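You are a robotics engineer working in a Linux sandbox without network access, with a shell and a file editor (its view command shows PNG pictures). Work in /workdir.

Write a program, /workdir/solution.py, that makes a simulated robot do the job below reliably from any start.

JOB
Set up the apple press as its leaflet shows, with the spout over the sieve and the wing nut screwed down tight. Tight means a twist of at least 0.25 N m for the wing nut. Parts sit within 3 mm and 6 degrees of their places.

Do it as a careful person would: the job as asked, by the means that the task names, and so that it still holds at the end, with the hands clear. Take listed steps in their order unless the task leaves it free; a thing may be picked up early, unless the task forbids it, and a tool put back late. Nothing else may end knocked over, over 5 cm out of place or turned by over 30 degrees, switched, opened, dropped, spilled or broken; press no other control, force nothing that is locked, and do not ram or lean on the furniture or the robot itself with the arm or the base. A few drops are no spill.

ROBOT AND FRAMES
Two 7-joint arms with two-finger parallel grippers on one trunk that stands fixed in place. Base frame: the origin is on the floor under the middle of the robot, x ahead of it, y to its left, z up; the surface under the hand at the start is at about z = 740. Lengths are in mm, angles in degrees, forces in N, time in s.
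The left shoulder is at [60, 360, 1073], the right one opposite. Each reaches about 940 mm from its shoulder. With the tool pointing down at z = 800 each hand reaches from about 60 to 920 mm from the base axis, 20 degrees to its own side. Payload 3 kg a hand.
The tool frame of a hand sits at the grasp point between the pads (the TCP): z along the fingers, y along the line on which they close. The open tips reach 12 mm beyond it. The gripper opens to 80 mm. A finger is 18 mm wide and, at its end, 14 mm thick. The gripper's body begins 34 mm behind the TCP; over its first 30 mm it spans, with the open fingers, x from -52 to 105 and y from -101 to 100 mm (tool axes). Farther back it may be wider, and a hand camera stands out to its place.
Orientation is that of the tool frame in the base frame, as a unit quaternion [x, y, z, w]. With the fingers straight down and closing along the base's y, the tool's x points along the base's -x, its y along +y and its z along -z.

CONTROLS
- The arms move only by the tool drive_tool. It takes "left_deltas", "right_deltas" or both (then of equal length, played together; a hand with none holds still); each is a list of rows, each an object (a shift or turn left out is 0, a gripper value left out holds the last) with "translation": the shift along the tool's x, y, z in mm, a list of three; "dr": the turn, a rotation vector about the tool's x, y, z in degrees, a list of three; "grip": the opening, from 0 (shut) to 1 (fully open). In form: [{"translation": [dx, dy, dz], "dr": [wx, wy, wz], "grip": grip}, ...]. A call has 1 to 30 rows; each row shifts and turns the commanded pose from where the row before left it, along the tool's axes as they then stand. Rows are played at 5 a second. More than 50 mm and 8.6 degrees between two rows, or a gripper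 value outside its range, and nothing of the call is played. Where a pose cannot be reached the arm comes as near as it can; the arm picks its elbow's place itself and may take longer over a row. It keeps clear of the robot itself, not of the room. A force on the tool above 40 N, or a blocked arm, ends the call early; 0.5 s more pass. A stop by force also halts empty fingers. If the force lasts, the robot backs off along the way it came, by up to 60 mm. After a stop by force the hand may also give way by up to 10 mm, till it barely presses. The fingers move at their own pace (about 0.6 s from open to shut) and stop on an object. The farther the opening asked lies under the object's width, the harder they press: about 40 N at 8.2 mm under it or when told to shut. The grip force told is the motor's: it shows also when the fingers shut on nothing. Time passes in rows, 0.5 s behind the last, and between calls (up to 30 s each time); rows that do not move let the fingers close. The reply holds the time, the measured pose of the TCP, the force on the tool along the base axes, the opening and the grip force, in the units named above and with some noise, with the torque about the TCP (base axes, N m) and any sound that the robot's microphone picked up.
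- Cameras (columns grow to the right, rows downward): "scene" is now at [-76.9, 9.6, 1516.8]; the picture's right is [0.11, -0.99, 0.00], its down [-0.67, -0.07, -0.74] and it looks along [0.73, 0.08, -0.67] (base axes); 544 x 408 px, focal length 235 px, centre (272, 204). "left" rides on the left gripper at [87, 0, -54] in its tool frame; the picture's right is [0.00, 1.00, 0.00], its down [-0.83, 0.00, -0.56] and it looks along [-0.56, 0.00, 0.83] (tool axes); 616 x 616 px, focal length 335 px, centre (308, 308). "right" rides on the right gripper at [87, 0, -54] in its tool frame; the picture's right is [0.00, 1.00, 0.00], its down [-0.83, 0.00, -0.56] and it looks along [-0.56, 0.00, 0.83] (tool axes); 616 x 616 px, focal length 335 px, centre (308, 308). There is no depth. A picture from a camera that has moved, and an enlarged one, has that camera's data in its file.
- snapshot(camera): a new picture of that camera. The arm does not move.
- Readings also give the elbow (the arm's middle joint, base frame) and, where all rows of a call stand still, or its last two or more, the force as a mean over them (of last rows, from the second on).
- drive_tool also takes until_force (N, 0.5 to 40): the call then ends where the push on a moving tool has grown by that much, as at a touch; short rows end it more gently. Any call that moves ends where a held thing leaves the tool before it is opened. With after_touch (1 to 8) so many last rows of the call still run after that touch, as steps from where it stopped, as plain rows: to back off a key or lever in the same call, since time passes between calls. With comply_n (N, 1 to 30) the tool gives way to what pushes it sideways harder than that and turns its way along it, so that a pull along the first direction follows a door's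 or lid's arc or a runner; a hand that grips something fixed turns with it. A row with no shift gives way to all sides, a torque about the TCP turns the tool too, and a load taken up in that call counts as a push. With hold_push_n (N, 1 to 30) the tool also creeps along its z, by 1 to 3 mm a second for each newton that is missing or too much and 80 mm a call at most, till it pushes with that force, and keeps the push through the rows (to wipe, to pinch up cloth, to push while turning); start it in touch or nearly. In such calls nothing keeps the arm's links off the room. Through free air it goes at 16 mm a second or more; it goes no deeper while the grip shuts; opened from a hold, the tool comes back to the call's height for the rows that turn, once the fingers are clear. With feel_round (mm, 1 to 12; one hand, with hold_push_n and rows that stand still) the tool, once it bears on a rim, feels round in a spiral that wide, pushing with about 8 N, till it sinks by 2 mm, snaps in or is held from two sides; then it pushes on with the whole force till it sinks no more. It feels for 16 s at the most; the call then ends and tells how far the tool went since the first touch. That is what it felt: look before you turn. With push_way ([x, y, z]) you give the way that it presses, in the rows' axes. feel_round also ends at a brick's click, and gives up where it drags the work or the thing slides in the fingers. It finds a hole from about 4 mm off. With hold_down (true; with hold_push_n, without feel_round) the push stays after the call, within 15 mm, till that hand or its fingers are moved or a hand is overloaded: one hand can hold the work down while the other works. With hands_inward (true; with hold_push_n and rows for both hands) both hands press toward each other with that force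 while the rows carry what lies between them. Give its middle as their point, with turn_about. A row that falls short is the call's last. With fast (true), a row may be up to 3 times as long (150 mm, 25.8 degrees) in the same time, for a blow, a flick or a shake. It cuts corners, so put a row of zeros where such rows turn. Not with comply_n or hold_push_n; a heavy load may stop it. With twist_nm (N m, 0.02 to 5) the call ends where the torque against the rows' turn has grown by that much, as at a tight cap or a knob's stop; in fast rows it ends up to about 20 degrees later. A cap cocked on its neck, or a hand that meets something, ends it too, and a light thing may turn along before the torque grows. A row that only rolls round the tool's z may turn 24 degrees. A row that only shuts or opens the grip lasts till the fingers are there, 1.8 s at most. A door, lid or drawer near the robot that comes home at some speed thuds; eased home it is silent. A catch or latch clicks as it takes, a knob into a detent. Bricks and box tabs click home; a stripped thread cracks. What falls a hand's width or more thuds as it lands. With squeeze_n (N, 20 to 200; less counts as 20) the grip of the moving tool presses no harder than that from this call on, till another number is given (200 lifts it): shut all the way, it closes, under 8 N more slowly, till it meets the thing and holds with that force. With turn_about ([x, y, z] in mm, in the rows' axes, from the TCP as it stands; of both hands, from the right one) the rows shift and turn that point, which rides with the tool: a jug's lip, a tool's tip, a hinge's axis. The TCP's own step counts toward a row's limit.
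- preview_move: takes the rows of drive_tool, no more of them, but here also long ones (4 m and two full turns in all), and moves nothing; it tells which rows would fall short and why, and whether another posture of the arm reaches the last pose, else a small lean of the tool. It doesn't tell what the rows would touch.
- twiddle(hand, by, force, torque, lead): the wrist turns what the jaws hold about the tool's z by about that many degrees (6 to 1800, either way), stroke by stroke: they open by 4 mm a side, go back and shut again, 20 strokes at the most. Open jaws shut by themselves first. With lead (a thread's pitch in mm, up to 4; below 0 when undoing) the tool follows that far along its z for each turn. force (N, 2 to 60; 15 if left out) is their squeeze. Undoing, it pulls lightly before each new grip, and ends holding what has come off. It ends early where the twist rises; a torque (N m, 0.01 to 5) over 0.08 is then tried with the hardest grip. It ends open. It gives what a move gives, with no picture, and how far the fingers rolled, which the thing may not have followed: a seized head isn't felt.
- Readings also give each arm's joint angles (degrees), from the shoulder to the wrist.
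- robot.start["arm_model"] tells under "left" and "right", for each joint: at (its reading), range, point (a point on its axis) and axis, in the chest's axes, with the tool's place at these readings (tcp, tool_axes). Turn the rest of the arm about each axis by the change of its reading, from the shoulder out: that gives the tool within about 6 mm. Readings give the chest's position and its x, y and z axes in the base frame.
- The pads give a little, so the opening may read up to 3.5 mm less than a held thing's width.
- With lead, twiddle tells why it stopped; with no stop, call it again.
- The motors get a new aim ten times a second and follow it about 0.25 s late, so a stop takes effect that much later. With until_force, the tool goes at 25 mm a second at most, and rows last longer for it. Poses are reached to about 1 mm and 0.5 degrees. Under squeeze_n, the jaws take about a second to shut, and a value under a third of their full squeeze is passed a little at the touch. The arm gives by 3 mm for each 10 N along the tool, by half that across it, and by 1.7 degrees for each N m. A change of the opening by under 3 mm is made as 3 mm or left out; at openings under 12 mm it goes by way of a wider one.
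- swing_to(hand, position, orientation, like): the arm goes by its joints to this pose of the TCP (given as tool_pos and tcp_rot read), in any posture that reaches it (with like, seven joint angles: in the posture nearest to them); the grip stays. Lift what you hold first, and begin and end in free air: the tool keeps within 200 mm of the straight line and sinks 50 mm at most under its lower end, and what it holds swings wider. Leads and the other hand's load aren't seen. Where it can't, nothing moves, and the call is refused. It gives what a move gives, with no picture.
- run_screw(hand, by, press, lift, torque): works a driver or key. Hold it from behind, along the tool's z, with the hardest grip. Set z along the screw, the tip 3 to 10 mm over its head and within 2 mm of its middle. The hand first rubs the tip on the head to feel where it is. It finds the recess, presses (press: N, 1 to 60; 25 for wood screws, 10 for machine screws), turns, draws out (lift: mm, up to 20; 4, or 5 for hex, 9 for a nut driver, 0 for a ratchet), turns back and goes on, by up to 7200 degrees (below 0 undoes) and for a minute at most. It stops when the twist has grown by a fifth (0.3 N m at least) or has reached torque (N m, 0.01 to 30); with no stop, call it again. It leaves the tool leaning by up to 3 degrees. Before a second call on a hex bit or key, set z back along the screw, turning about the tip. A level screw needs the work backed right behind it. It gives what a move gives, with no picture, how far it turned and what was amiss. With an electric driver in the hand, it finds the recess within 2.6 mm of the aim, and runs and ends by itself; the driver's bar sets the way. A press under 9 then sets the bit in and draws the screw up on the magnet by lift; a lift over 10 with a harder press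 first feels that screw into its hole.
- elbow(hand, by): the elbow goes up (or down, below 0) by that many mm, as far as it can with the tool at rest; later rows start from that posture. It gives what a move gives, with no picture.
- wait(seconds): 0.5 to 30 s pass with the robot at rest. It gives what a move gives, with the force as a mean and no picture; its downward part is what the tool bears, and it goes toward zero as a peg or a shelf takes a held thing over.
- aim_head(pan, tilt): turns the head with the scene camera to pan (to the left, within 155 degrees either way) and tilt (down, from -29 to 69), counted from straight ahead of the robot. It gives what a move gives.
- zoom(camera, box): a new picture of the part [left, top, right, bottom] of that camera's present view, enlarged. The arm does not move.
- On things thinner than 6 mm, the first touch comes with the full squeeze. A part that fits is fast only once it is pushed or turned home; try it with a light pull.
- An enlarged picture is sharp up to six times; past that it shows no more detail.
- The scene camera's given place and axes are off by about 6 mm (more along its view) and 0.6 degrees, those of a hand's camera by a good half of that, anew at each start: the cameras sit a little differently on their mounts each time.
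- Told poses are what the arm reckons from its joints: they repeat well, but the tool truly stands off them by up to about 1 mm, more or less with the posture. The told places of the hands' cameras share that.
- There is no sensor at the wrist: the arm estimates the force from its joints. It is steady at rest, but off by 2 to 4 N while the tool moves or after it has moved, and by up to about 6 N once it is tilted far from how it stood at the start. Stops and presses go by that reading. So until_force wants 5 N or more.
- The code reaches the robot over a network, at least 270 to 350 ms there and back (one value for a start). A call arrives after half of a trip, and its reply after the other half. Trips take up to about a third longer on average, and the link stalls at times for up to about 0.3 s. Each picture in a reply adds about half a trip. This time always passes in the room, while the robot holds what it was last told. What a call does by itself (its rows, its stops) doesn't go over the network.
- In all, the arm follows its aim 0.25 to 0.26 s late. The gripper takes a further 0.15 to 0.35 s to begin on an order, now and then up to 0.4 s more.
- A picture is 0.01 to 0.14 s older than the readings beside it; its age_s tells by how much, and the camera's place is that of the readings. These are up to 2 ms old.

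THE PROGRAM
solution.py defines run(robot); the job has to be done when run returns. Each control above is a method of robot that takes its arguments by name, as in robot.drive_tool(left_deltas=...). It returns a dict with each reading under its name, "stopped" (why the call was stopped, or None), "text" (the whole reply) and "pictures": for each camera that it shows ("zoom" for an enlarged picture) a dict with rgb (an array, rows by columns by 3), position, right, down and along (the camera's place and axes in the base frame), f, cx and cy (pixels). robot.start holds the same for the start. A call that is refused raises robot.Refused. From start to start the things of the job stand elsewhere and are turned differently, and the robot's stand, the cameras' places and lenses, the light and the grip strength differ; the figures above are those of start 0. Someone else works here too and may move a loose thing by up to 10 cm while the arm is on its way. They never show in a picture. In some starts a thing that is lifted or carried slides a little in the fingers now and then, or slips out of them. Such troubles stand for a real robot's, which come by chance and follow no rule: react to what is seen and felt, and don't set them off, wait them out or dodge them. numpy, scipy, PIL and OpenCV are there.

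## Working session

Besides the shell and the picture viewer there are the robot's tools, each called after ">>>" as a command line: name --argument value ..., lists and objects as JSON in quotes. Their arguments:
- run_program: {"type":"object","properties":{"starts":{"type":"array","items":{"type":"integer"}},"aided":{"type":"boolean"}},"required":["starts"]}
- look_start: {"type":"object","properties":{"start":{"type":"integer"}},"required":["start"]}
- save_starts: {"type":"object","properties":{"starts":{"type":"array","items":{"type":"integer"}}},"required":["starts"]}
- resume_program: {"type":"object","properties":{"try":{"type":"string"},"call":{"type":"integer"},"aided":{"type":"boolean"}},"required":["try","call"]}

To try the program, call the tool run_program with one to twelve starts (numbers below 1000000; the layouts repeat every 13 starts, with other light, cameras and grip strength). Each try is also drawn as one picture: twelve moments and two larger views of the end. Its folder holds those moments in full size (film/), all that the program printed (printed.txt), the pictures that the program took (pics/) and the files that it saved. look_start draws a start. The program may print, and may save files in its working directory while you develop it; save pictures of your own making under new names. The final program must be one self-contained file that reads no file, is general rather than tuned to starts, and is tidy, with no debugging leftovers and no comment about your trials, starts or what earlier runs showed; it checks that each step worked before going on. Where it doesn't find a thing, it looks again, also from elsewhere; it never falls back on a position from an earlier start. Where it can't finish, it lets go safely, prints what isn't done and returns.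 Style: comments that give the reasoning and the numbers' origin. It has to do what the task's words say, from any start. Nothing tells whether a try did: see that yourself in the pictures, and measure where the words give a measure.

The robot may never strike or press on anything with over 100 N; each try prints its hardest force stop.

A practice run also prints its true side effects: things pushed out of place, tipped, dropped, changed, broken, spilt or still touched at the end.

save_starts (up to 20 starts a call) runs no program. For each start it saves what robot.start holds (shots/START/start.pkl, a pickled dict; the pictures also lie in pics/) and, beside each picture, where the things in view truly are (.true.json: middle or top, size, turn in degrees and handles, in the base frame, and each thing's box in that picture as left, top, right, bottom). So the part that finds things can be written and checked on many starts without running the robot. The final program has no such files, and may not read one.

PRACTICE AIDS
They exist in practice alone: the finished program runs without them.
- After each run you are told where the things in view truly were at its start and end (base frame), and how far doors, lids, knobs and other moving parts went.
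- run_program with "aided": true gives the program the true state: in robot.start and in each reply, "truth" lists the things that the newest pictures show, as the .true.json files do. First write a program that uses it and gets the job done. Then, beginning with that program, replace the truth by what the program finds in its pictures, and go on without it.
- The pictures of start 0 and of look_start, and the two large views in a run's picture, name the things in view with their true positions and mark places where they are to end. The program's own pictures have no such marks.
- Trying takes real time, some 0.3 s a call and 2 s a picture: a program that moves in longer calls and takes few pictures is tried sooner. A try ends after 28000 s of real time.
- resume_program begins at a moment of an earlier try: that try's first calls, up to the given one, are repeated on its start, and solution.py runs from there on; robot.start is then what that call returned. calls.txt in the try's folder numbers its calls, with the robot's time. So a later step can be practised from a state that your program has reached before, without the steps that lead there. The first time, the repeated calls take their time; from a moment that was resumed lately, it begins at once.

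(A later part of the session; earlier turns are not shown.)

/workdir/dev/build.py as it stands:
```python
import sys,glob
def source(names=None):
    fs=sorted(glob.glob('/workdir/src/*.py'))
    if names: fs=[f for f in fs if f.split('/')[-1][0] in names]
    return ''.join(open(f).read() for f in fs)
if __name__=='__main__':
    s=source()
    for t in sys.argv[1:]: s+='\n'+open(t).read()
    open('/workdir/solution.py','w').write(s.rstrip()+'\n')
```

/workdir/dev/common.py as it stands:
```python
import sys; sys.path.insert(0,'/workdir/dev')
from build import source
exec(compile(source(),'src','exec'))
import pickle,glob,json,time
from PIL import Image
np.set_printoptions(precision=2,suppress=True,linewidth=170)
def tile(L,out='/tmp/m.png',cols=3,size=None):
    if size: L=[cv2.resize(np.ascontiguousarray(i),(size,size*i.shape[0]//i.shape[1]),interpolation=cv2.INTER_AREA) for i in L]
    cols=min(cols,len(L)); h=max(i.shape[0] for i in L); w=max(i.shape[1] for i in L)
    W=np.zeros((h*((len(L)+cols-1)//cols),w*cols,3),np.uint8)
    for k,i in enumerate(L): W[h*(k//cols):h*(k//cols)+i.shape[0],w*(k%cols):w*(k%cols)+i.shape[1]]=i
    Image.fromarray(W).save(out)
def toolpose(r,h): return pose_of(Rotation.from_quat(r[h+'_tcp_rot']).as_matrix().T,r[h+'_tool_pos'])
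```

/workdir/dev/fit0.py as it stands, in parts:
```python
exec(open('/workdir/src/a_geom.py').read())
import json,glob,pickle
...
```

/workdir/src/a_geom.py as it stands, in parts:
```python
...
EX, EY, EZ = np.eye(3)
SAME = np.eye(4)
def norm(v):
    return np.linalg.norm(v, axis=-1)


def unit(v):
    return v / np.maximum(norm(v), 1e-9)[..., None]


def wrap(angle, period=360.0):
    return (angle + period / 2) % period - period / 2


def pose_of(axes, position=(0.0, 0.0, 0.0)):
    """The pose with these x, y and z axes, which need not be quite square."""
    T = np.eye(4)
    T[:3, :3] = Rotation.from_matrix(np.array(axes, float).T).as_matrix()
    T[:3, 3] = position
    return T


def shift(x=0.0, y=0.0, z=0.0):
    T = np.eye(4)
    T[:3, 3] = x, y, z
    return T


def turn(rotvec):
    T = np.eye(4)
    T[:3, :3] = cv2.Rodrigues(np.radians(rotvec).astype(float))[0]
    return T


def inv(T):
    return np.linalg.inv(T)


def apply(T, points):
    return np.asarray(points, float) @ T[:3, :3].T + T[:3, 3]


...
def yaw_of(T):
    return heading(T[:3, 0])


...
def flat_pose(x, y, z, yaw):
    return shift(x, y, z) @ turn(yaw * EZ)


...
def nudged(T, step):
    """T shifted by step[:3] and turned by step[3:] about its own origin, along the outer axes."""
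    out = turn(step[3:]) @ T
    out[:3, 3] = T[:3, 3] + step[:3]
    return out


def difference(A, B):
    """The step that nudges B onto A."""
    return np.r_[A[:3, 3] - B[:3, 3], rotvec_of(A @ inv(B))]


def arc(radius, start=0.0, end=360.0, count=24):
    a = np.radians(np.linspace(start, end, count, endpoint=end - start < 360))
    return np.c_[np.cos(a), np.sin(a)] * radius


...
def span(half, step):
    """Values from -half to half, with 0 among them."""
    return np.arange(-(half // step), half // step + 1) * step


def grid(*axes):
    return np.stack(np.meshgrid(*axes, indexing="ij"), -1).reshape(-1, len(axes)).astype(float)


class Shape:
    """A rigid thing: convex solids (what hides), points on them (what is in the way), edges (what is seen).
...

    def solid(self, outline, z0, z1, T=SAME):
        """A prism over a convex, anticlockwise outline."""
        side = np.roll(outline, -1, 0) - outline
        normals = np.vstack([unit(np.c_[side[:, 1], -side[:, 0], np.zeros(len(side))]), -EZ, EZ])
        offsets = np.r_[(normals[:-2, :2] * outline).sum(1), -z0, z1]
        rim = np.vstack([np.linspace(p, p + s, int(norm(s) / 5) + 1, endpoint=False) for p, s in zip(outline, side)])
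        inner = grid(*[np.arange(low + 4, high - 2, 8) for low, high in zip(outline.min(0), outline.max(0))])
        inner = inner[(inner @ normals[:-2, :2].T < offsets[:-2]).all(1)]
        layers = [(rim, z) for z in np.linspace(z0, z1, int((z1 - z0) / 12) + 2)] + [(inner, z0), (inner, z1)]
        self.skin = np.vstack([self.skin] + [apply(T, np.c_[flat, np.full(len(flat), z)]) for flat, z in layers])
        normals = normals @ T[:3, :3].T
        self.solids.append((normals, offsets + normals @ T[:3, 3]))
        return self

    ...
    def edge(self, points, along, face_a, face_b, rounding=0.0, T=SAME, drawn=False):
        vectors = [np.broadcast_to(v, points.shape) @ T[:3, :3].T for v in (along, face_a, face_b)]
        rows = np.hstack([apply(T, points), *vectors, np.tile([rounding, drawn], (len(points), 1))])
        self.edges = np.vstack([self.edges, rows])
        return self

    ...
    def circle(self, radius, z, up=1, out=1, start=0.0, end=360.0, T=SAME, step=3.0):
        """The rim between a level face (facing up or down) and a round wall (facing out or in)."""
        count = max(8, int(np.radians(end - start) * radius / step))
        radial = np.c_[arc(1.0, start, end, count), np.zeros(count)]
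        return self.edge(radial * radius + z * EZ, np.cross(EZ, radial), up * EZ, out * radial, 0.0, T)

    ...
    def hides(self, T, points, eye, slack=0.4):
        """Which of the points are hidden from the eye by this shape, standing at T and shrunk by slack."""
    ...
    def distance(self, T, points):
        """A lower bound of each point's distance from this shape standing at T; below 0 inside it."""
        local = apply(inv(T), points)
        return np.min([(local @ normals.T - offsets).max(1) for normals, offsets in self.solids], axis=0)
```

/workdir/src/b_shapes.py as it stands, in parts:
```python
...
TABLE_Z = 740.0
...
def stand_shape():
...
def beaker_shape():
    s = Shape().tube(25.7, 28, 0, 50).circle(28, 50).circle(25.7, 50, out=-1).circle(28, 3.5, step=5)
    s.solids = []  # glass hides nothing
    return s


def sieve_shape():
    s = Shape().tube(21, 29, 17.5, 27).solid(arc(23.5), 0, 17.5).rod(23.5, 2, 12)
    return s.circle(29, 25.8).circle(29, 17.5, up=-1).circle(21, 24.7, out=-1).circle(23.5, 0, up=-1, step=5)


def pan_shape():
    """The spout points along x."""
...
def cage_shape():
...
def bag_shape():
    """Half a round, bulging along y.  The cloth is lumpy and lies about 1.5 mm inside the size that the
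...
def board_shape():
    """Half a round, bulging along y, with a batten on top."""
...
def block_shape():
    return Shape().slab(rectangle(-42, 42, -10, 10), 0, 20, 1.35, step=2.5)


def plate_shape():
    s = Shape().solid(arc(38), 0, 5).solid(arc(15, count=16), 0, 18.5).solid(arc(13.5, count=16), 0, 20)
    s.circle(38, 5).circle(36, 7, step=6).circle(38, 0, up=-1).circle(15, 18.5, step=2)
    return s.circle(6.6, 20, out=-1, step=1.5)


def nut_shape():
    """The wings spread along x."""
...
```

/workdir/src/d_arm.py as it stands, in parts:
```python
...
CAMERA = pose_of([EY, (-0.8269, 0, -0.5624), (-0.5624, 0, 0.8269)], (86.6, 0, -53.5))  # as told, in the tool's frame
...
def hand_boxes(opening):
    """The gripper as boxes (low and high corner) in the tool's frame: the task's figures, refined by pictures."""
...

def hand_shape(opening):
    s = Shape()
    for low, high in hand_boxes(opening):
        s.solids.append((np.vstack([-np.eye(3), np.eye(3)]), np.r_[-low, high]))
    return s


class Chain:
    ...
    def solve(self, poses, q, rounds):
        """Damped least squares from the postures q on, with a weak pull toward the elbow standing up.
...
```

```bash
cd /workdir; cat >> dev/common.py <<'E'
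NAMES={'press stand':'stand','juice beaker':'beaker','juice sieve':'sieve','drip pan':'pan','slatted cage':'cage','apple pulp bag':'bag','half-moon board':'board','pressing block':'block','pressure plate':'plate','wing nut':'nut'}
def true_poses(truth):
    out=[]
    for t in truth:
        n=NAMES.get(t['name']); 
        if not n: continue
        x,y,_=t['centre']; yaw=t['yaw']; z=t['foot_top_z'][0]
        T={'stand':flat_pose(x,y,z,yaw+90)@shift(30),'pan':flat_pose(x,y,z,yaw-90)@shift(-10.5),'bag':flat_pose(x,y,z,yaw)@shift(0,-27),'board':flat_pose(x,y,z,yaw)@shift(0,-27.3),
           'nut':flat_pose(x,y,z+15,yaw-180)@turn(-90*EX)@shift(0,0,-20)}.get(n,flat_pose(x,y,z,yaw))
        out.append((n,T))
    return out
SURVEYS=sorted(glob.glob('/workdir/runs/01[12]_start*/survey.pkl'))
E
cat > dev/t.py <<'E'
exec(open('/workdir/dev/common.py').read())
S={'stand':[(-100,60,18),(-100,-60,18),(-50,65,18),(60,65,18)],'disc':[(40,0,80),(-40,0,80)],'beaker':[(0,0,3),(8,0,3),(0,8,3),(0,0,25)],'sieve':[(25,0,27),(-25,0,27),(0,25,27),(0,-25,27)],'pan':[(40,0,4),(-40,0,4),(0,40,4),(0,-40,4)],
'cage':[(58,0,76),(-58,0,76),(0,58,76),(0,-58,76),(58,0,40),(-58,0,40)],'bag':[(30,15,66),(-30,15,66),(0,30,66),(0,30,30)],'board':[(0,30,30),(30,12,14),(-30,12,14)],'block':[(0,0,15),(25,0,15),(-25,0,15)],'plate':[(25,0,7),(-25,0,7),(0,25,7)],'nut':[(0,0,15),(28,0,26),(-28,0,26)]}
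D={}; tabs=[]
for f in SURVEYS:
    truth,log,start=pickle.load(open(f,'rb'))
    for e in log:
        if e['tag'] not in('survey','stand'): continue
        p=e['pic']; C=pose_of([p['right'],p['down'],p['along']],p['position'])
        tone=cv2.GaussianBlur(np.log(p['rgb'].astype(np.float32)+25),(0,0),.8)
        g=tone[...,1]-(tone[...,0]+tone[...,2])/2
        m=(g>.05)&(tone[...,1]>tone[...,0]+.05); tab=np.median(tone[m],0); tabs.append(np.r_[tab[0]-tab[1],tab[2]-tab[1],tab.mean(),m.mean()])
        def add(n,t): d=t-tab; D.setdefault(n,[]).append([d[0]-d[1],d[2]-d[1],d.mean()])
        tp=true_poses(truth)
        def px(P):
            c=apply(inv(C),P); uv=c[:,:2]/c[:,2:]*p['f']+307.5
            return [(int(v+.5),int(u+.5)) for u,v in uv if 5<u<610 and 5<v<385]
        for n,T in tp:
            for nn in ([n] if n!='stand' else ['stand','disc']):
                for v,u in px(apply(T,S[nn])): add(nn,tone[v,u])
        G=np.c_[np.random.uniform([480,-480],[880,560],(100,2)),np.full(100,740)]
        G=G[[min(norm(g[:2]-T[:2,3])-(210 if n=='stand' else 130) for n,T in tp)>0 for g in G]]
        for v,u in px(G): add('table',tone[v,u])
        add('hand',tone[600,308]) 
print(np.percentile(tabs,[0,50,100],axis=0))
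for n,d in D.items(): print(n,len(d),*[np.percentile(np.array(d)[:,k],[3,15,50,85,97]) for k in range(3)])
E
python3 dev/t.py
```

```text
[[-0.21 -0.22  4.51  0.32]
 [-0.17 -0.12  4.85  0.41]
 [-0.1  -0.03  5.16  0.54]]
stand 565 [0.13 0.39 0.47 0.51 0.53] [-0.22 -0.19 -0.14 -0.06  0.2 ] [-0.2  -0.08  0.06  0.21  0.32]
beaker 432 [-0.03 -0.    0.03  0.08  0.13] [0.06 0.07 0.09 0.13 0.15] [0.19 0.22 0.33 0.52 0.59]
sieve 304 [0.05 0.18 0.23 0.26 0.34] [-0.8  -0.66 -0.47 -0.22  0.01] [-0.37 -0.08  0.39  0.51  0.59]
pan 460 [0.69 0.78 0.88 1.05 1.15] [0.08 0.11 0.14 0.16 0.17] [-0.11 -0.02  0.1   0.18  0.28]
bag 292 [0.12 0.16 0.19 0.22 0.25] [-0.12 -0.05  0.02  0.08  0.15] [0.28 0.59 0.7  0.81 0.91]
nut 130 [0.68 0.74 0.98 1.16 1.21] [0.06 0.08 0.12 0.16 0.17] [-0.38 -0.13  0.04  0.22  0.28]
hand 208 [-0.02  0.13  0.16  0.19  0.24] [-0.02  0.04  0.11  0.15  0.18] [-0.62 -0.22  0.43  0.83  0.98]
disc 264 [0.12 0.13 0.14 0.15 0.15] [0.16 0.17 0.19 0.2  0.21] [-0.41 -0.35 -0.26 -0.16 -0.09]
cage 534 [0.17 0.25 0.3  0.38 0.42] [-0.28 -0.23 -0.16 -0.07 -0.  ] [-0.71 -0.32  0.21  0.51  0.61]
board 368 [0.37 0.41 0.47 0.51 0.53] [-0.24 -0.21 -0.15 -0.09 -0.04] [-0.44 -0.24 -0.02  0.28  0.41]
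block 1059 [0.2  0.23 0.26 0.3  0.32] [-0.23 -0.18 -0.09 -0.04 -0.01] [0.36 0.43 0.52 0.59 0.64]
table 420 [-0.03 -0.02 -0.01  0.01  0.05] [-0.02 -0.01 -0.    0.01  0.02] [-0.24 -0.06  0.04  0.13  0.19]
plate 137 [0.12 0.13 0.15 0.16 0.17] [0.15 0.16 0.18 0.19 0.2 ] [-0.74 -0.67 -0.55 -0.46 -0.34]
```

```bash
cd /workdir; cat > src/c_kinds.py <<'E'
# A kind of thing.  `rest` is its pose when it lies on the table, `period` the turn after which it looks the
# same (0: round).  `colour` bounds its redness, blueness and lightness (logarithms, against the table's green);
# that colour is looked for in the level cut at the height `cut`.
Kind = namedtuple("Kind", "name count shape rest period colour cut")
BROWN = ((0.33, -0.32, -0.7), (0.62, 0.0, 0.6))
RED = ((0.58, -0.02, -0.8), (1.5, 0.3, 0.6))
STAND = Kind("stand", 1, stand_shape(), SAME, 360, BROWN, 15)
PAN = Kind("drip pan", 1, pan_shape(), SAME, 360, RED, 12)
CAGE = Kind("cage", 1, cage_shape(), SAME, 18, ((0.17, -0.35, -0.8), (0.46, 0.0, 0.8)), 45)
BAG = Kind("pulp bag", 2, bag_shape(), SAME, 360, ((0.09, -0.18, 0.1), (0.29, 0.2, 1.2)), 45)
BOARD = Kind("half-moon board", 2, board_shape(), SAME, 360, BROWN, 10)
BLOCK = Kind("block", 4, block_shape(), SAME, 180, ((0.17, -0.3, -0.1), (0.39, 0.04, 0.9)), 12)
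PLATE = Kind("pressure plate", 1, plate_shape(), SAME, 0, ((0.08, 0.1, -1.2), (0.22, 0.27, -0.05)), 5)
NUT = Kind("wing nut", 1, nut_shape(), shift(z=15) @ turn(-90 * EX) @ shift(z=-20), 360, RED, 15)
SIEVE = Kind("sieve", 1, sieve_shape(), SAME, 0, ((0.08, -1.2, -0.3), (0.4, -0.2, 0.9)), 23)
BEAKER = Kind("beaker", 1, beaker_shape(), SAME, 0, ((-0.06, 0.035, 0.08), (0.14, 0.2, 0.8)), 4)
# Large things come first, so that a piece of one isn't taken for a small thing of the same colour.
PARTS = (PAN, CAGE, BAG, BOARD, BLOCK, PLATE, NUT, SIEVE, BEAKER)
TABLE_COLOUR = ((-0.08, -0.05, -0.9), (0.085, 0.075, 0.4))


E
git init -q . 2>/dev/null; mv src/d_arm.py src/e_arm.py
cat > src/d_vision.py <<'E'
# ======================================================================================
# Vision: colours tell where to look, and a thing's edges, fitted to the picture, tell its pose.
# ======================================================================================
class View:
    """A picture, the camera's pose, and which pixels the camera's own hand leaves free."""

    def __init__(self, picture, pose, hand=()):
        self.pose, self.f = pose, picture["f"]
        self.centre = np.array([picture["cx"], picture["cy"]]) - 0.5  # pixel middles lie at half numbers
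        # In logarithms, a contrast doesn't depend on the light; the 25 keeps the grain of dark places down.
        self.tone = cv2.GaussianBlur(np.log(np.asarray(picture["rgb"], np.float32) + 25), (0, 0), 0.8)
        self.free = np.zeros(self.tone.shape[:2], np.uint8)
        self.free[4:-4, 4:-4] = 1
        for corners in hand:
            cv2.fillConvexPoly(self.free, cv2.convexHull(self.project(corners).round().astype(np.int32)), 0)
        green = self.tone[..., 1] - self.tone[..., [0, 2]].mean(2) > 0.05
        green &= self.tone[..., 1] - self.tone[..., 0] > 0.05
        relative = self.tone - np.median(self.tone[green] if green.any() else self.tone[0], axis=0)
        self.colours = np.dstack([relative[..., [0, 2]] - relative[..., [1]], relative.mean(2)])

    @property
    def eye(self):
        return self.pose[:3, 3]

    def project(self, points, pose=None):
        local = apply(inv(self.pose if pose is None else pose), points)
        return local[..., :2] / np.maximum(local[..., 2:], 1.0) * self.f + self.centre

    def pixel_size(self, point):
        return max(apply(inv(self.pose), point)[2], 20.0) / self.f

    def sample(self, image, pixels):
        u, v = np.moveaxis(np.rint(pixels).astype(int), -1, 0)
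        return image[np.clip(v, 0, image.shape[0] - 1), np.clip(u, 0, image.shape[1] - 1)]

    def sees(self, points):
        return self.sample(self.free, self.project(points)) > 0

    def shows(self, colour, points):
        values = self.sample(self.colours, self.project(points))
        return ((values > colour[0]) & (values < colour[1])).all(-1)


def outline(shape, T, view, others=()):
    """The edges of a shape at T that show in the view, with the things `others` in the way: their points,
    their normals in the picture, their weights and which are drawn lines."""
    E = shape.edges
    points = apply(T, E[:, :3])
    along, face_a, face_b = (E[:, k:k + 3] @ T[:3, :3].T for k in (3, 6, 9))
    sight = unit(view.eye - points)
    front_a, front_b, rod = (face_a * sight).sum(1) > 0, (face_b * sight).sum(1) > 0, ~face_a.any(1)
    # A rounded edge shows where the line of sight grazes it, or, between two visible faces, at its middle.
    grazed = (front_a ^ front_b) | rod
    outward = unit(np.cross(along, sight))
    outward *= np.where((outward * (face_a + face_b)).sum(1) < 0, -1, 1)[:, None]
    points = points + E[:, 12:13] * np.where(grazed[:, None], outward, unit(face_a + face_b))
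    shown = (front_a | front_b | rod) & view.sees(points)
    for thing, pose in ((shape, T), *others):
        shown[shown] = ~thing.hides(pose, points[shown], view.eye)
    points, drawn = points[shown], E[shown, 13] > 0
    tangent = view.project(points + along[shown] * 0.1) - view.project(points)
    weights = np.where(grazed[shown] | drawn, 1.0, 0.6)
    # Where a thing has drawn lines, its other edges are lumpy cloth and count little.
    weights[~drawn] *= 0.25 if E[:, 13].any() else 1.0
    return points, unit(tangent[:, ::-1] * (1, -1)), weights, drawn


def nearest_edges(view, pixels, normals, drawn, reach):
    """Searches along each normal, reach pixels each way, for a step of colour (or a red line): its offset and strength."""
    offsets = np.arange(-reach - 3, reach + 3.01, 0.5)
    profile = 0
    for aside in (-1.5, 0, 1.5):
        at = pixels + aside * normals[:, ::-1] * (1, -1) * ~drawn[:, None]
        at = (at[:, None] + normals[:, None] * offsets[:, None]).astype(np.float32)
        profile = profile + cv2.remap(view.tone, at[..., 0], at[..., 1], cv2.INTER_LINEAR,
                                      borderMode=cv2.BORDER_REPLICATE) / 3
    change = profile[:, 6:-4] - profile[:, 4:-6]
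    grey = change.mean(2, keepdims=True)
    step = np.sqrt(grey[..., 0] ** 2 + 4 * ((change - grey) ** 2).sum(2))  # hue counts double: shadows have little
    red = profile[..., 0] - profile[..., 1]
    strength = np.where(drawn[:, None], np.maximum(2 * red[:, 5:-5] - red[:, :-10] - red[:, 10:], 0), step)
    offsets, middle = offsets[6:-6], strength[:, 1:-1]
    peaks = (middle >= strength[:, 2:]) & (middle > strength[:, :-2])
    merit = peaks * np.sqrt(middle) * np.exp(-0.5 * (offsets / (0.6 * reach)) ** 2)
    best = merit.argmax(1)
    a, b, c = (strength[np.arange(len(best)), best + k] for k in range(3))
    return offsets[best] + 0.25 * (a - c) / np.minimum(a - 2 * b + c, -1e-6), b * (merit.max(1) > 0)


def adjust(scene, spread, windows):
    """Robust least squares on edges.  scene(x) lists (shape, pose, view, camera pose, things in the way); x starts
    at 0 and is expected within spread; windows are the shrinking distances (mm) within which edges are looked for.
    Returns x and the share of the edges in view that were found where the fit has them."""
    spread = np.array(spread, float)
    x, share = np.zeros(len(spread)), 0.0
    for window in windows:
        found, expected = {}, 0.0
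        for k, (shape, T, view, camera, others) in enumerate(scene(x)):
            view.pose = camera
            points, normals, weights, drawn = outline(shape, T, view, others)
            if len(points) < 8:
                continue
            size, pixels = view.pixel_size(points.mean(0)), view.project(points)
            offsets, strength = nearest_edges(view, pixels, normals, drawn, max(2, round(window / size)))
            real = strength > 0.03  # the grain stays under this
            found[k] = (apply(inv(T), points[real]), (pixels + normals * offsets[:, None])[real],
                        normals[real] * size, weights[real], np.full(real.sum(), max(0.5, 0.6 * size)))
            expected += (weights ** 2).sum()
        if not found:
            return x, 0.0

        def misfit(x):
            return np.concatenate([((view.project(apply(T, found[k][0]), camera) - found[k][1]) * found[k][2]).sum(1)
                                   for k, (_, T, view, camera, _) in enumerate(scene(x)) if k in found])

        weights, allowed = (np.concatenate([entry[k] for entry in found.values()]) for k in (3, 4))
        errors = misfit(x)
        J = np.stack([(misfit(x + step) - errors) / 0.01 for step in 0.01 * np.eye(len(x))], 1)
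        for _ in range(3):
            w = (weights / 0.3) ** 2 / (1 + (errors * weights / (0.25 * window)) ** 2)  # an edge is good to 0.3 mm
            step = np.linalg.solve(J.T @ (J * w[:, None]) + np.diag(spread ** -2), J.T @ (errors * w) + x / spread ** 2)
            x, errors = x - step, errors - J @ step
        share = (weights ** 2)[np.abs(errors * weights) < allowed].sum() / expected
    return x, share


def fit(shape, T, views, spread, others=(), frame=None, windows=(2.5, 1.5, 1.0, 0.7)):
    """Refines a pose.  spread: how far it may be off, along and about the axes of `frame` (level, if left out)."""
    frame = shift(*T[:3, 3]) if frame is None else frame
    local = inv(frame) @ T

    def scene(x):
        return [(shape, frame @ nudged(SAME, x) @ local, view, view.pose, others) for view in views]

    x, share = adjust(scene, spread, windows)
    return scene(x)[0][1], share


def scan(shape, poses, shifts, view, cell, others=()):
    """Tries each of the poses with each of the shifts, on the picture scaled to cell mm a pixel.
    Returns the pose whose edges meet the most contrast."""
    ends = view.project(apply(poses[0], shape.skin[::7])[:, None] + shifts[[0, -1]])
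    size = view.pixel_size(poses[0][:3, 3])
    margin = (norm(shifts).max() + 25) / size
    limit = view.tone.shape[1::-1]
    low, high = (np.clip(v, 0, limit).astype(int) for v in (ends.min((0, 1)) - margin, ends.max((0, 1)) + margin))
    if (high - low).min() < 16:
        return poses[0]
    scale = min(1.0, size / cell)
    small = cv2.resize(view.tone[low[1]:high[1], low[0]:high[0]], None, fx=scale, fy=scale, interpolation=cv2.INTER_AREA)
    small = cv2.GaussianBlur(small, (0, 0), 0.6)
    down, right = np.gradient(small + (small - small.mean(2, keepdims=True)), axis=(0, 1))
    # Eight maps of the contrast across each direction, less that along it, and a ninth of red lines.
    maps = [norm(right * c + down * s) for c, s in arc(1.0, count=16)[:8].astype(np.float32)]
    maps = [np.maximum(maps[k] - maps[k - 4], 0) for k in range(8)]
    red = small[..., 0] - small[..., 1]
    maps.append(3 * np.maximum(red - cv2.GaussianBlur(red, (0, 0), 3), 0))
    maps = np.stack([cv2.GaussianBlur(m / (m + 0.08), (0, 0), 0.8) for m in maps])
    maps[:, [0, -1]] = maps[:, :, [0, -1]] = 0
    best, best_score = poses[0], 0.0
    for T in poses:
        points, normals, weights, drawn = (v[::1 + len(v) // 200] for v in outline(shape, T, view, others))
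        layer = np.where(drawn, 8, np.rint(np.arctan2(normals[:, 1], normals[:, 0]) * 8 / np.pi).astype(int) % 8)
        pixels = (view.project(points + shifts[:, None]) - low + 0.5) * scale
        u, v = np.moveaxis(np.clip(pixels, 0, np.array(maps.shape[:0:-1]) - 1).astype(int), -1, 0)
        scores = maps[layer, v, u] @ np.sqrt(weights) / (np.sqrt(weights).sum() + 10)
        if scores.max() > best_score:
            best, best_score = shift(*shifts[scores.argmax()]) @ T, scores.max()
    return best


LEVEL = (3, 3, 0.02, 0.01, 0.01, 5)  # the spread of a thing that rests on a known height


def locate(kind, T, views, within, turned, others=()):
    """The pose of a thing that rests within so many mm and degrees of T, and the share of its edges found."""
    middle = apply(T, kind.shape.skin.mean(0))
    stages = [(max(1.0, within / 10), within, turned)]
    if stages[0][0] > 1.0 or kind is BAG:
        stages.append((0.5, 3.0, 6.0) if kind is BAG else (1.0, 4.0, 6.0))  # the seam's zigzag is fine
    for cell, within, turned in stages:
        angles = span(min(turned, kind.period / 2), 3.0 * cell)
        about = shift(*middle)
        poses = [about @ turn(angle * EZ) @ inv(about) @ T for angle in angles]
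        steps = span(within, 1.5 * cell)
        T = scan(kind.shape, poses, grid(steps, steps, [0]), views[0], cell, others)
    return fit(kind.shape, T, views, LEVEL[:5] + (LEVEL[5] if kind.period else 0.01,), others)


CELL = 4.0  # mm, of the maps of the table
AREA = np.arange(360, 1120, CELL), np.arange(-800, 800, CELL)  # what the two hands can reach of it, and a margin


def likely_places(kind, views, number):
    """Poses on the table where the kind's footprint fits a patch of its colour, the best first."""
    cells = grid(*AREA, [TABLE_Z + kind.cut])
    seen = np.array([view.sees(cells) for view in views])
    patch = (np.array([view.shows(kind.colour, cells) for view in views]) & seen).sum(0) / np.maximum(seen.sum(0), 1)
    patch = patch.reshape(len(AREA[0]), -1).astype(np.float32)
    skin = apply(kind.rest, kind.shape.skin)
    half = int(norm(skin[:, :2]).max() / CELL) + 4
    angles = np.arange(0, kind.period, 15) if kind.period > 90 else [0]
    scores = []
    for angle in angles:
        inside = np.zeros((2 * half + 1,) * 2, np.uint8)
        corners = np.rint(apply(turn(angle * EZ), skin)[:, 1::-1] / CELL + half).astype(np.int32)
        cv2.fillConvexPoly(inside, cv2.convexHull(corners), 1)
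        around = cv2.dilate(inside, np.ones((7, 7), np.uint8)) - inside
        scores.append(cv2.filter2D(patch, -1, (inside / inside.sum() - around / around.sum()).astype(np.float32)))
    best = np.max(scores, 0)
    peaks = np.argwhere((best == ndimage.maximum_filter(best, 9)) & (best > 0.1))
    peaks = sorted(peaks, key=lambda at: -best[tuple(at)])[:number]
    return [flat_pose(AREA[0][i], AREA[1][j], TABLE_Z, angles[np.argmax([s[i, j] for s in scores])]) @ kind.rest
            for i, j in peaks]


def best_views(kind, T, views, others):
    """The views that show much of a thing at T from near by, the best first."""
    def merit(view):
        return len(outline(kind.shape, T, view, others)[0]) / norm(view.eye - T[:3, 3]) ** 0.5

    merits = [merit(view) for view in views]
    return [views[k] for k in np.argsort(merits)[::-1] if merits[k] > 0.5 * max(merits)]


def colour_share(kind, T, views):
    """How much of a thing at T has its kind's colour."""
    points = apply(T, kind.shape.skin[::5] * 0.95 + kind.shape.skin.mean(0) * 0.05)
    return np.mean([view.shows(kind.colour, points)[view.sees(points)].mean() for view in views])


def detect(kind, views, known, number):
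    """Up to `number` poses of things of this kind that aren't among the known (shape, pose)."""
    found = []
    for T in likely_places(kind, views, number + len(known) // 4 + 3):
        others = [(shape, pose) for shape, pose in known if norm(pose[:3, 3] - T[:3, 3]) < 300]
        good = best_views(kind, T, views, others)[:3]
        if not good or overlaps(kind, T, others, 0.3):
            continue
        T, share = locate(kind, T, good, 18, 180, others)
        found.append((share * min(1.0, 2 * colour_share(kind, T, good)), T))
    poses = []
    for share, T in sorted(found, key=lambda entry: -entry[0]):
        if share > 0.3 and not overlaps(kind, T, known + [(kind.shape, pose) for pose in poses], 0.05):
            poses.append(T)
    DBG.append((kind.name, np.sort([f[0] for f in found])[::-1]))
    return poses[:number]


DBG = []


def overlaps(kind, T, things, share):
    points = apply(T, kind.shape.skin[::3])
    return any((shape.distance(pose, points) < 2).mean() > share for shape, pose in things if shape.solids)


E
cat >> src/e_arm.py <<'E'
E
python3 - <<'E'
s=open('/workdir/src/e_arm.py').read()
s=s.replace('''def hand_shape(opening):
    s = Shape()
    for low, high in hand_boxes(opening):
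        s.solids.append((np.vstack([-np.eye(3), np.eye(3)]), np.r_[-low, high]))
    return s
''','''def hand_view(picture, tool, mount, opening):
    """The view of a hand camera.  Its own fingers and the body's lower end hide a part of it."""
    boxes = hand_boxes(opening)[[0, 6, 7, 8, 9, 10, 11]] + [[-0.8], [0.8]]
    return View(picture, tool @ mount, [apply(tool, grid(*box.T)) for box in boxes])
''')
open('/workdir/src/e_arm.py','w').write(s)
E
cat >> dev/common.py <<'E'
def draw(view,things,rgb,scale=1):
    im=cv2.resize(np.ascontiguousarray(rgb),None,fx=scale,fy=scale,interpolation=cv2.INTER_CUBIC)
    for sh,T in things:
        P,n,w,d=outline(sh,T,view,[t for t in things if t[1] is not T])
        for p,ww in zip((view.project(P)+.5)*scale-.5,w): cv2.circle(im,tuple((p*16).astype(int)),14,(0,255,255) if ww==1 else (255,0,255),-1,cv2.LINE_AA,4)
    return im[::-1,::-1]
def told_tool(p): return pose_of([p['right'],p['down'],p['along']],p['position'])@inv(CAMERA)
KINDS=dict(stand=STAND,pan=PAN,cage=CAGE,bag=BAG,board=BOARD,block=BLOCK,plate=PLATE,nut=NUT,sieve=SIEVE,beaker=BEAKER)
def perr(kind,T,tp):
    d=min((difference(T,X) for n,X in tp if KINDS[n] is kind),key=lambda d:norm(d[:3])); 
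    return np.r_[d[:2],wrap(d[5],kind.period) if kind.period else 0]
E
cat > dev/t.py <<'E'
exec(open('/workdir/dev/common.py').read())
for f in SURVEYS:
    truth,log,start=pickle.load(open(f,'rb')); tp=true_poses(truth)
    t=time.time()
    L=[e for e in log if e['tag']=='survey']
    views=[hand_view(e['pic'],told_tool(e['pic']),CAMERA,80) for e in L]
    t1=time.time()
    out=[]
    for vs in (views[:2],views[4:6]):
        r=detect(STAND,vs,[],1); out+=[perr(STAND,r[0],tp) if r else None,DBG[-1][1]]
    print(f[-22:-11],*out,round(t1-t,1),round(time.time()-t1,1))
E
python3 dev/t.py
```

```text
/011_start0 [ 2.59 -1.41 -0.25] [0.56 0.49 0.23 0.17] [ 1.22 -0.36  0.3 ] [0.52 0.19 0.17 0.16] 0.2 1.9
/011_start1 [ 0.71  2.77 -0.23] [0.32 0.24 0.13 0.12] [-0.07  1.24 -0.49] [0.41 0.15 0.13 0.1 ] 0.2 2.2
/011_start3 [-1.85 -0.56  0.29] [0.61 0.61 0.6  0.28] [-0.05 -0.83  0.27] [0.36 0.36 0.28 0.16] 0.2 2.1
012_start10 [3.46 2.72 0.01] [0.67 0.26 0.12 0.12] [-0.45 -0.5   0.56] [0.5  0.21 0.16 0.14] 0.2 2.2
012_start12 [ 0.46 -3.39  0.24] [0.57 0.34 0.14 0.11] [2.88 0.57 0.51] [0.5  0.33 0.23 0.15] 0.2 2.2
012_start15 [-3.41  5.82  0.28] [0.31 0.31 0.28 0.18] None [0.26 0.26 0.24 0.14] 0.2 2.2
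012_start20 [-3.35 -5.88  0.33] [0.48 0.43 0.32 0.14] [-0.93 -7.27 -0.27] [0.41 0.41 0.17 0.17] 0.2 2.3
012_start22 [ 5.05  3.35 -0.36] [0.49 0.34 0.1  0.09] [-1.93 -0.9  -0.86] [0.53 0.18 0.15 0.12] 0.2 2.2
012_start24 [ 1.14 -3.63  0.15] [0.34 0.28 0.14 0.1 ] [-1.   0.9 -0.4] [0.5  0.49 0.2  0.2 ] 0.2 2.1
012_start31 [ 4.39  3.58 -0.5 ] [0.51 0.3  0.15 0.11] [ 5.02  4.27 -0.41] [0.41 0.21 0.18 0.17] 0.2 2.4
/012_start4 None [0.22 0.16 0.12 0.1 ] [ 0.36 -4.71 -0.33] [0.56 0.55 0.24 0.15] 0.2 2.4
/012_start6 [ 2.16 -2.7  -0.34] [0.66 0.28 0.23 0.22] [ 1.15 -3.9  -0.43] [0.34 0.24 0.2  0.11] 0.2 2.0
/012_start8 [-0.09  0.16 -0.55] [0.47 0.4  0.16 0.09] [ 3.86 -0.08  0.15] [0.38 0.38 0.22 0.19] 0.2 2.1
```

```bash
cd /workdir; python3 - <<'E'
s=open('/workdir/src/d_vision.py').read()
s=s.replace("""    middle = apply(T, kind.shape.skin.mean(0))
    stages""","""    middle = apply(T, kind.shape.middle)
    stages""")
s=s.replace("""    skin = apply(kind.rest, kind.shape.skin)
    half""","""    rest = shift(*-apply(kind.rest, kind.shape.middle)[:2]) @ kind.rest
    skin = apply(rest, kind.shape.skin)
    half""")
s=s.replace("for s in scores])]) @ kind.rest\n","for s in scores])]) @ rest\n")
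s=s.replace("kind.shape.skin.mean(0) * 0.05","kind.shape.middle * 0.05")
s=s.replace("def detect(kind, views, known, number):","def detect(kind, views, known, number, together=3):")
s=s.replace("good = best_views(kind, T, views, others)[:3]","good = best_views(kind, T, views, others)[:together]")
s+='''def calibrate(shots, stand):
    """Where a hand camera truly sits, from its shots (view, tool pose) of the stand, which is roughly at `stand`.
    Returns the camera's pose in the tool's frame, the stand's pose and the share of edges found."""
    def solution(x):
        return CAMERA @ nudged(SAME, x[:6]), nudged(stand, np.r_[x[6:9], 0, 0, x[9]])

    def scene(x):
        mount, T = solution(x)
        return [(STAND.shape, T, view, shift(*wobble) @ tool @ mount, ())
                for (view, tool), wobble in zip(shots, x[10:].reshape(-1, 3))]

    # The task's figures: the mount is off by some 4 mm and 0.4 degrees, and the arm errs a little in each posture.
    spread = [4, 4, 4, 0.5, 0.5, 0.5, 8, 8, 0.3, 2] + [0.3] * 3 * len(shots)
    x, share = adjust(scene, spread, (12, 9, 7, 5, 4, 3, 2, 1.5, 1, 0.7))
    return *solution(x), share


'''
open('/workdir/src/d_vision.py','w').write(s)
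s=open('/workdir/src/a_geom.py').read()
s=s.replace('''    def solid(self, outline''','''    @property
    def middle(self):
        return (self.skin.min(0) + self.skin.max(0)) / 2

    def solid(self, outline''')
open('/workdir/src/a_geom.py','w').write(s)
E
cat > dev/t.py <<'E'
exec(open('/workdir/dev/common.py').read())
def pads():
    s=Shape(); px,zt,yb,yc,ztip=8.75,-5.6,49,48.2,10.5
    for g in (1,-1):
        def ln(p,q,a,b,r=0):
            p,q=np.array(p,float),np.array(q,float); s.edge(p+np.outer(np.linspace(0,1,12),q-p),unit(q-p),a,b,r)
        ln((px,g*yb,-4),(px,g*yb,8),EX,EX); ln((px,g*41,zt),(px,g*47,zt),EX,-EZ); ln((-px,g*41,zt),(-px,g*47,zt),-EX,-EZ); ln((6,g*yc,zt),(-6,g*yc,zt),-EZ,-EZ)
        ln((px-2,g*41,ztip-2),(px-2,g*51,ztip-2),EX,EZ,2)
    return s
PADS=pads(); CAL={}
for f in SURVEYS:
    truth,log,start=pickle.load(open(f,'rb')); tp=true_poses(truth)
    for h in ('left','right'):
        t=time.time()
        L=[e for e in log if e['tag'] in('survey','stand') and e['side']==h]
        off=np.mean([toolpose(e['r'],h)[:3,3]-told_tool(e['pic'])[:3,3] for e in L],0)
        tools=[shift(*off)@told_tool(e['pic']) for e in L]
        views=[hand_view(e['pic'],T,CAMERA,80) for e,T in zip(L,tools)]
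        r=detect(STAND,views[:2],[],1,1); s0=DBG[-1][1]
        M,S,share=calibrate(list(zip(views,tools))[1:7],r[0]); t=time.time()-t
        # pads
        F=[View(e['pic'],M) for e in log if e['tag']=='finger' and e['side']==h]
        P,sh=fit(PADS,SAME,F,[1,1,1,.01,.01,.01],windows=(2,1.5,1,.5,.3))
        print(f[-13:-11],h[0],s0[:2],difference(M,CAMERA),perr(STAND,S,tp),(S[2,3]-740).round(2),round(share,2),'pads',P[:3,3],round(t,1))
        CAL[f,h]=(M,S,off)
pickle.dump(CAL,open('/tmp/cal.pkl','wb'))
E
python3 dev/t.py
```

```text
t0 l [0.58 0.21] [ 1.29  2.11  0.41  0.42  0.22 -0.15] [ 0.33 -0.63  0.23] 0.09 0.86 pads [-0.51  0.18  0.05] 1.6
t0 r [0.55 0.18] [ 0.05  2.53  1.41  0.05 -0.06  0.04] [0.12 0.15 0.45] 0.11 0.87 pads [-0.4  -0.12 -0.25] 1.7
t1 l [0.47 0.22] [-0.7  -2.2  -3.35 -0.05  0.17  0.14] [ 0.24 -0.32 -0.31] 0.11 0.66 pads [-0.84  0.32  1.58] 1.7
t1 r [0.41 0.23] [-0.72  1.1   2.14  0.08 -0.12  0.15] [-0.07  0.57 -0.16] -0.06 0.9 pads [ 0.02 -0.01  0.4 ] 1.5
t3 l [0.54 0.14] [ 1.9   0.06  0.63 -0.18 -0.36  0.13] [-1.31 -0.43  0.05] 0.1 0.77 pads [ 0.14 -0.07  0.25] 1.5
t3 r [0.33 0.33] [ 2.52 -0.53 -5.66  0.03  0.26  0.16] [-0.29 -0.39  0.39] -0.08 0.89 pads [ 0.5   0.19 -0.01] 1.5
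10 l [0.68 0.18] [ 1.24 -1.61  1.51  0.3   0.14  0.  ] [-0.33 -0.02  0.18] 0.05 0.87 pads [-0.33  0.02  0.46] 1.4
10 r [0.5  0.21] [-4.99 -2.57  1.3  -0.48  0.36  0.13] [ 1.02 -0.62  0.08] 0.03 0.84 pads [-0.38 -0.26  0.62] 1.4
12 l [0.55 0.18] [ 2.98  2.97 -1.03 -0.04  0.02 -0.02] [-0.68 -0.38  0.29] -0.08 0.87 pads [-0.07  0.33  0.04] 1.4
12 r [0.53 0.19] [0.57 3.38 1.92 0.08 0.4  0.24] [-0.1   0.04  0.33] 0.1 0.82 pads [-0.51  0.21  0.3 ] 1.5
15 l [0.32 0.31] [-0.5  -0.29 -5.44  0.21 -0.07 -0.27] [0.1  1.07 0.5 ] 0.05 0.73 pads [-0.54  0.02  0.5 ] 1.7Traceback (most recent call last):
  File "/workdir/dev/t.py", line 20, in <module>
    M,S,share=calibrate(list(zip(views,tools))[1:7],r[0]); t=time.time()-t
                                                    ~^^^
IndexError: list index out of range
```

```bash
cd /workdir; python3 - <<'E'
s=open('/workdir/src/d_vision.py').read()
s=s.replace("""    return fit(kind.shape, T, views, LEVEL[:5] + (LEVEL[5] if kind.period else 0.01,), others)
""","""    return fit(kind.shape, T, views, (3, 3, rise, 0.01, 0.01, 5 if kind.period else 0.01), others)
""")
s=s.replace("""LEVEL = (3, 3, 0.02, 0.01, 0.01, 5)  # the spread of a thing that rests on a known height


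def locate(kind, T, views, within, turned, others=()):""","""def locate(kind, T, views, within, turned, others=(), rise=0.05):""")
s=s.replace("def detect(kind, views, known, number, together=3):","def detect(kind, views, known, number, together=3, rise=0.05):")
s=s.replace("locate(kind, T, good, 18, 180, others)","locate(kind, T, good, 18, 180, others, rise)")
open('/workdir/src/d_vision.py','w').write(s)
s=open('/workdir/dev/t.py').read()
s=s.replace("detect(STAND,views[:2],[],1,1)","detect(STAND,views[:2],[],1,1,5)").replace("[1:7],r[0])","[1:7],flat_pose(*r[0][:2,3],740,yaw_of(r[0])))")
s=s.replace("        CAL[f,h]","""        if share<.75: IM+=[draw(v,[(STAND.shape,S)],e['pic']['rgb'],2)[250:950,270:970] for v,e in list(zip(views,L))[3:6:2]]
        CAL[f,h]""").replace("CAL={}","CAL={}; IM=[]")+"tile(IM[:4],cols=2)\n"
open('/workdir/dev/t.py','w').write(s)
E
python3 dev/t.py
```

```text
t0 l [0.56 0.2 ] [ 1.3   2.13  0.39  0.43  0.22 -0.15] [ 0.33 -0.64  0.23] 0.08 0.85 pads [-0.5   0.19  0.03] 1.7
t0 r [0.58 0.18] [ 0.03  2.53  1.41  0.05 -0.06  0.04] [0.12 0.14 0.46] 0.1 0.88 pads [-0.41 -0.12 -0.24] 1.6
t1 l [0.55 0.21] [-0.71 -2.2  -3.37 -0.06  0.17  0.14] [ 0.24 -0.33 -0.33] 0.12 0.66 pads [-0.85  0.31  1.57] 1.6
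t1 r [0.65 0.22] [-0.72  1.1   2.15  0.08 -0.12  0.15] [-0.06  0.57 -0.16] -0.06 0.9 pads [ 0.02 -0.01  0.41] 1.5
t3 l [0.56 0.14] [ 1.89  0.07  0.64 -0.18 -0.36  0.13] [-1.31 -0.43  0.05] 0.09 0.77 pads [ 0.11 -0.06  0.25] 1.7
t3 r [0.65 0.65] [ 2.54 -0.52 -5.66  0.04  0.25  0.16] [-0.28 -0.39  0.39] -0.08 0.89 pads [ 0.52  0.21 -0.01] 1.6
10 l [0.67 0.18] [ 1.26 -1.58  1.52  0.3   0.14  0.  ] [-0.33 -0.01  0.18] 0.04 0.87 pads [-0.32  0.04  0.46] 1.5
10 r [0.53 0.21] [-4.99 -2.57  1.29 -0.48  0.36  0.13] [ 1.02 -0.62  0.07] 0.03 0.84 pads [-0.38 -0.25  0.62] 1.4
12 l [0.62 0.21] [ 3.02  2.95 -1.   -0.04  0.02 -0.02] [-0.67 -0.38  0.29] -0.07 0.87 pads [-0.03  0.32  0.06] 1.5
12 r [0.59 0.2 ] [0.56 3.38 1.91 0.08 0.4  0.24] [-0.09  0.03  0.33] 0.1 0.82 pads [-0.52  0.21  0.3 ] 1.5
15 l [0.57 0.56] [-0.54 -0.25 -5.47  0.22 -0.07 -0.27] [0.09 1.07 0.5 ] 0.05 0.74 pads [-0.58  0.04  0.49] 1.5
15 r [0.61 0.23] [-2.56 -0.63  7.04  0.02  0.25 -0.04] [0.11 0.8  0.51] 0.12 0.91 pads [ 0.14 -0.11  0.17] 1.5
20 l [0.7  0.09] [-2.86  2.57  1.27 -0.47  0.18 -0.16] [-0.82  0.14 -0.06] 0.09 0.9 pads [ 0.01 -0.23 -0.01] 1.4
20 r [0.57 0.57] [ 1.68  3.48 -5.49  0.34 -0.2  -0.05] [-0.75 -1.34 -0.19] 0.03 0.86 pads [ 0.11  0.52 -0.23] 1.7
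22 l [0.51 0.23] [ 1.67 -1.06 -0.89  0.24  0.28 -0.03] [ 0.99  0.7  -0.11] -0.04 0.68 pads [-1.08  0.57  0.83] 1.6
22 r [0.56 0.16] [-0.11  0.31 -2.24  0.08 -0.35 -0.49] [-0.06  1.48 -0.23] 0.17 0.84 pads [0.05 0.64 0.44] 1.8
24 l [0.7  0.29] [ 2.41  3.34 -4.34 -0.38  0.13  0.38] [ 0.13  0.04 -0.22] 0.06 0.88 pads [-0.56 -0.1   0.13] 1.5
24 r [0.61 0.61] [ 2.69 -2.44 -3.24  0.13 -0.25  0.05] [-0.84  0.03 -0.17] 0.03 0.9 pads [ 0.15 -0.16 -0.29] 1.5
31 l [0.59 0.11] [-0.28 -3.48 -0.58  0.22  0.49  0.1 ] [ 0.28 -1.43 -0.28] 0.1 0.79 pads [-0.7   0.22  0.77] 1.6
31 r [0.58 0.18] [ 0.87 -0.77  3.83 -0.02  0.33 -0.14] [-0.26  0.12 -0.2 ] -0.01 0.89 pads [ 0.02  0.51 -0.11] 1.6
t4 l [0.51 0.23] [-5.06  1.5   6.3  -0.12 -0.18  0.48] [ 0.24 -0.44 -0.06] 0.21 0.68 pads [-1.31  0.31  1.32] 1.6
t4 r [0.53 0.24] [-1.07  2.25  0.63 -0.17 -0.06 -0.15] [-0.38 -1.08 -0.04] 0.12 0.79 pads [-0.89 -0.11  0.17] 1.6
t6 l [0.74 0.19] [ 1.6   1.75  1.93 -0.02  0.01  0.08] [ 0.31 -0.26 -0.39] -0.06 0.94 pads [-0.01 -0.08  0.12] 1.5
t6 r [0.53 0.2 ] [ 0.42 -2.9  -2.56 -0.09 -0.03 -0.37] [ 0.84 -1.26 -0.38] 0.05 0.64 pads [-0.29 -0.35  1.22] 1.5
t8 l [0.47 0.22] [-3.95  2.68 -2.87  0.33  0.47  0.22] [ 0.76 -0.28 -0.34] 0.29 0.64 pads [-1.79  1.28  0.2 ] 1.5
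t8 r [0.46 0.14] [-0.28  1.02  4.73 -0.09  0.11  0.17] [ 0.72 -0.64 -0.39] 0.12 0.65 pads [-0.48 -0.35  1.17] 1.4
```

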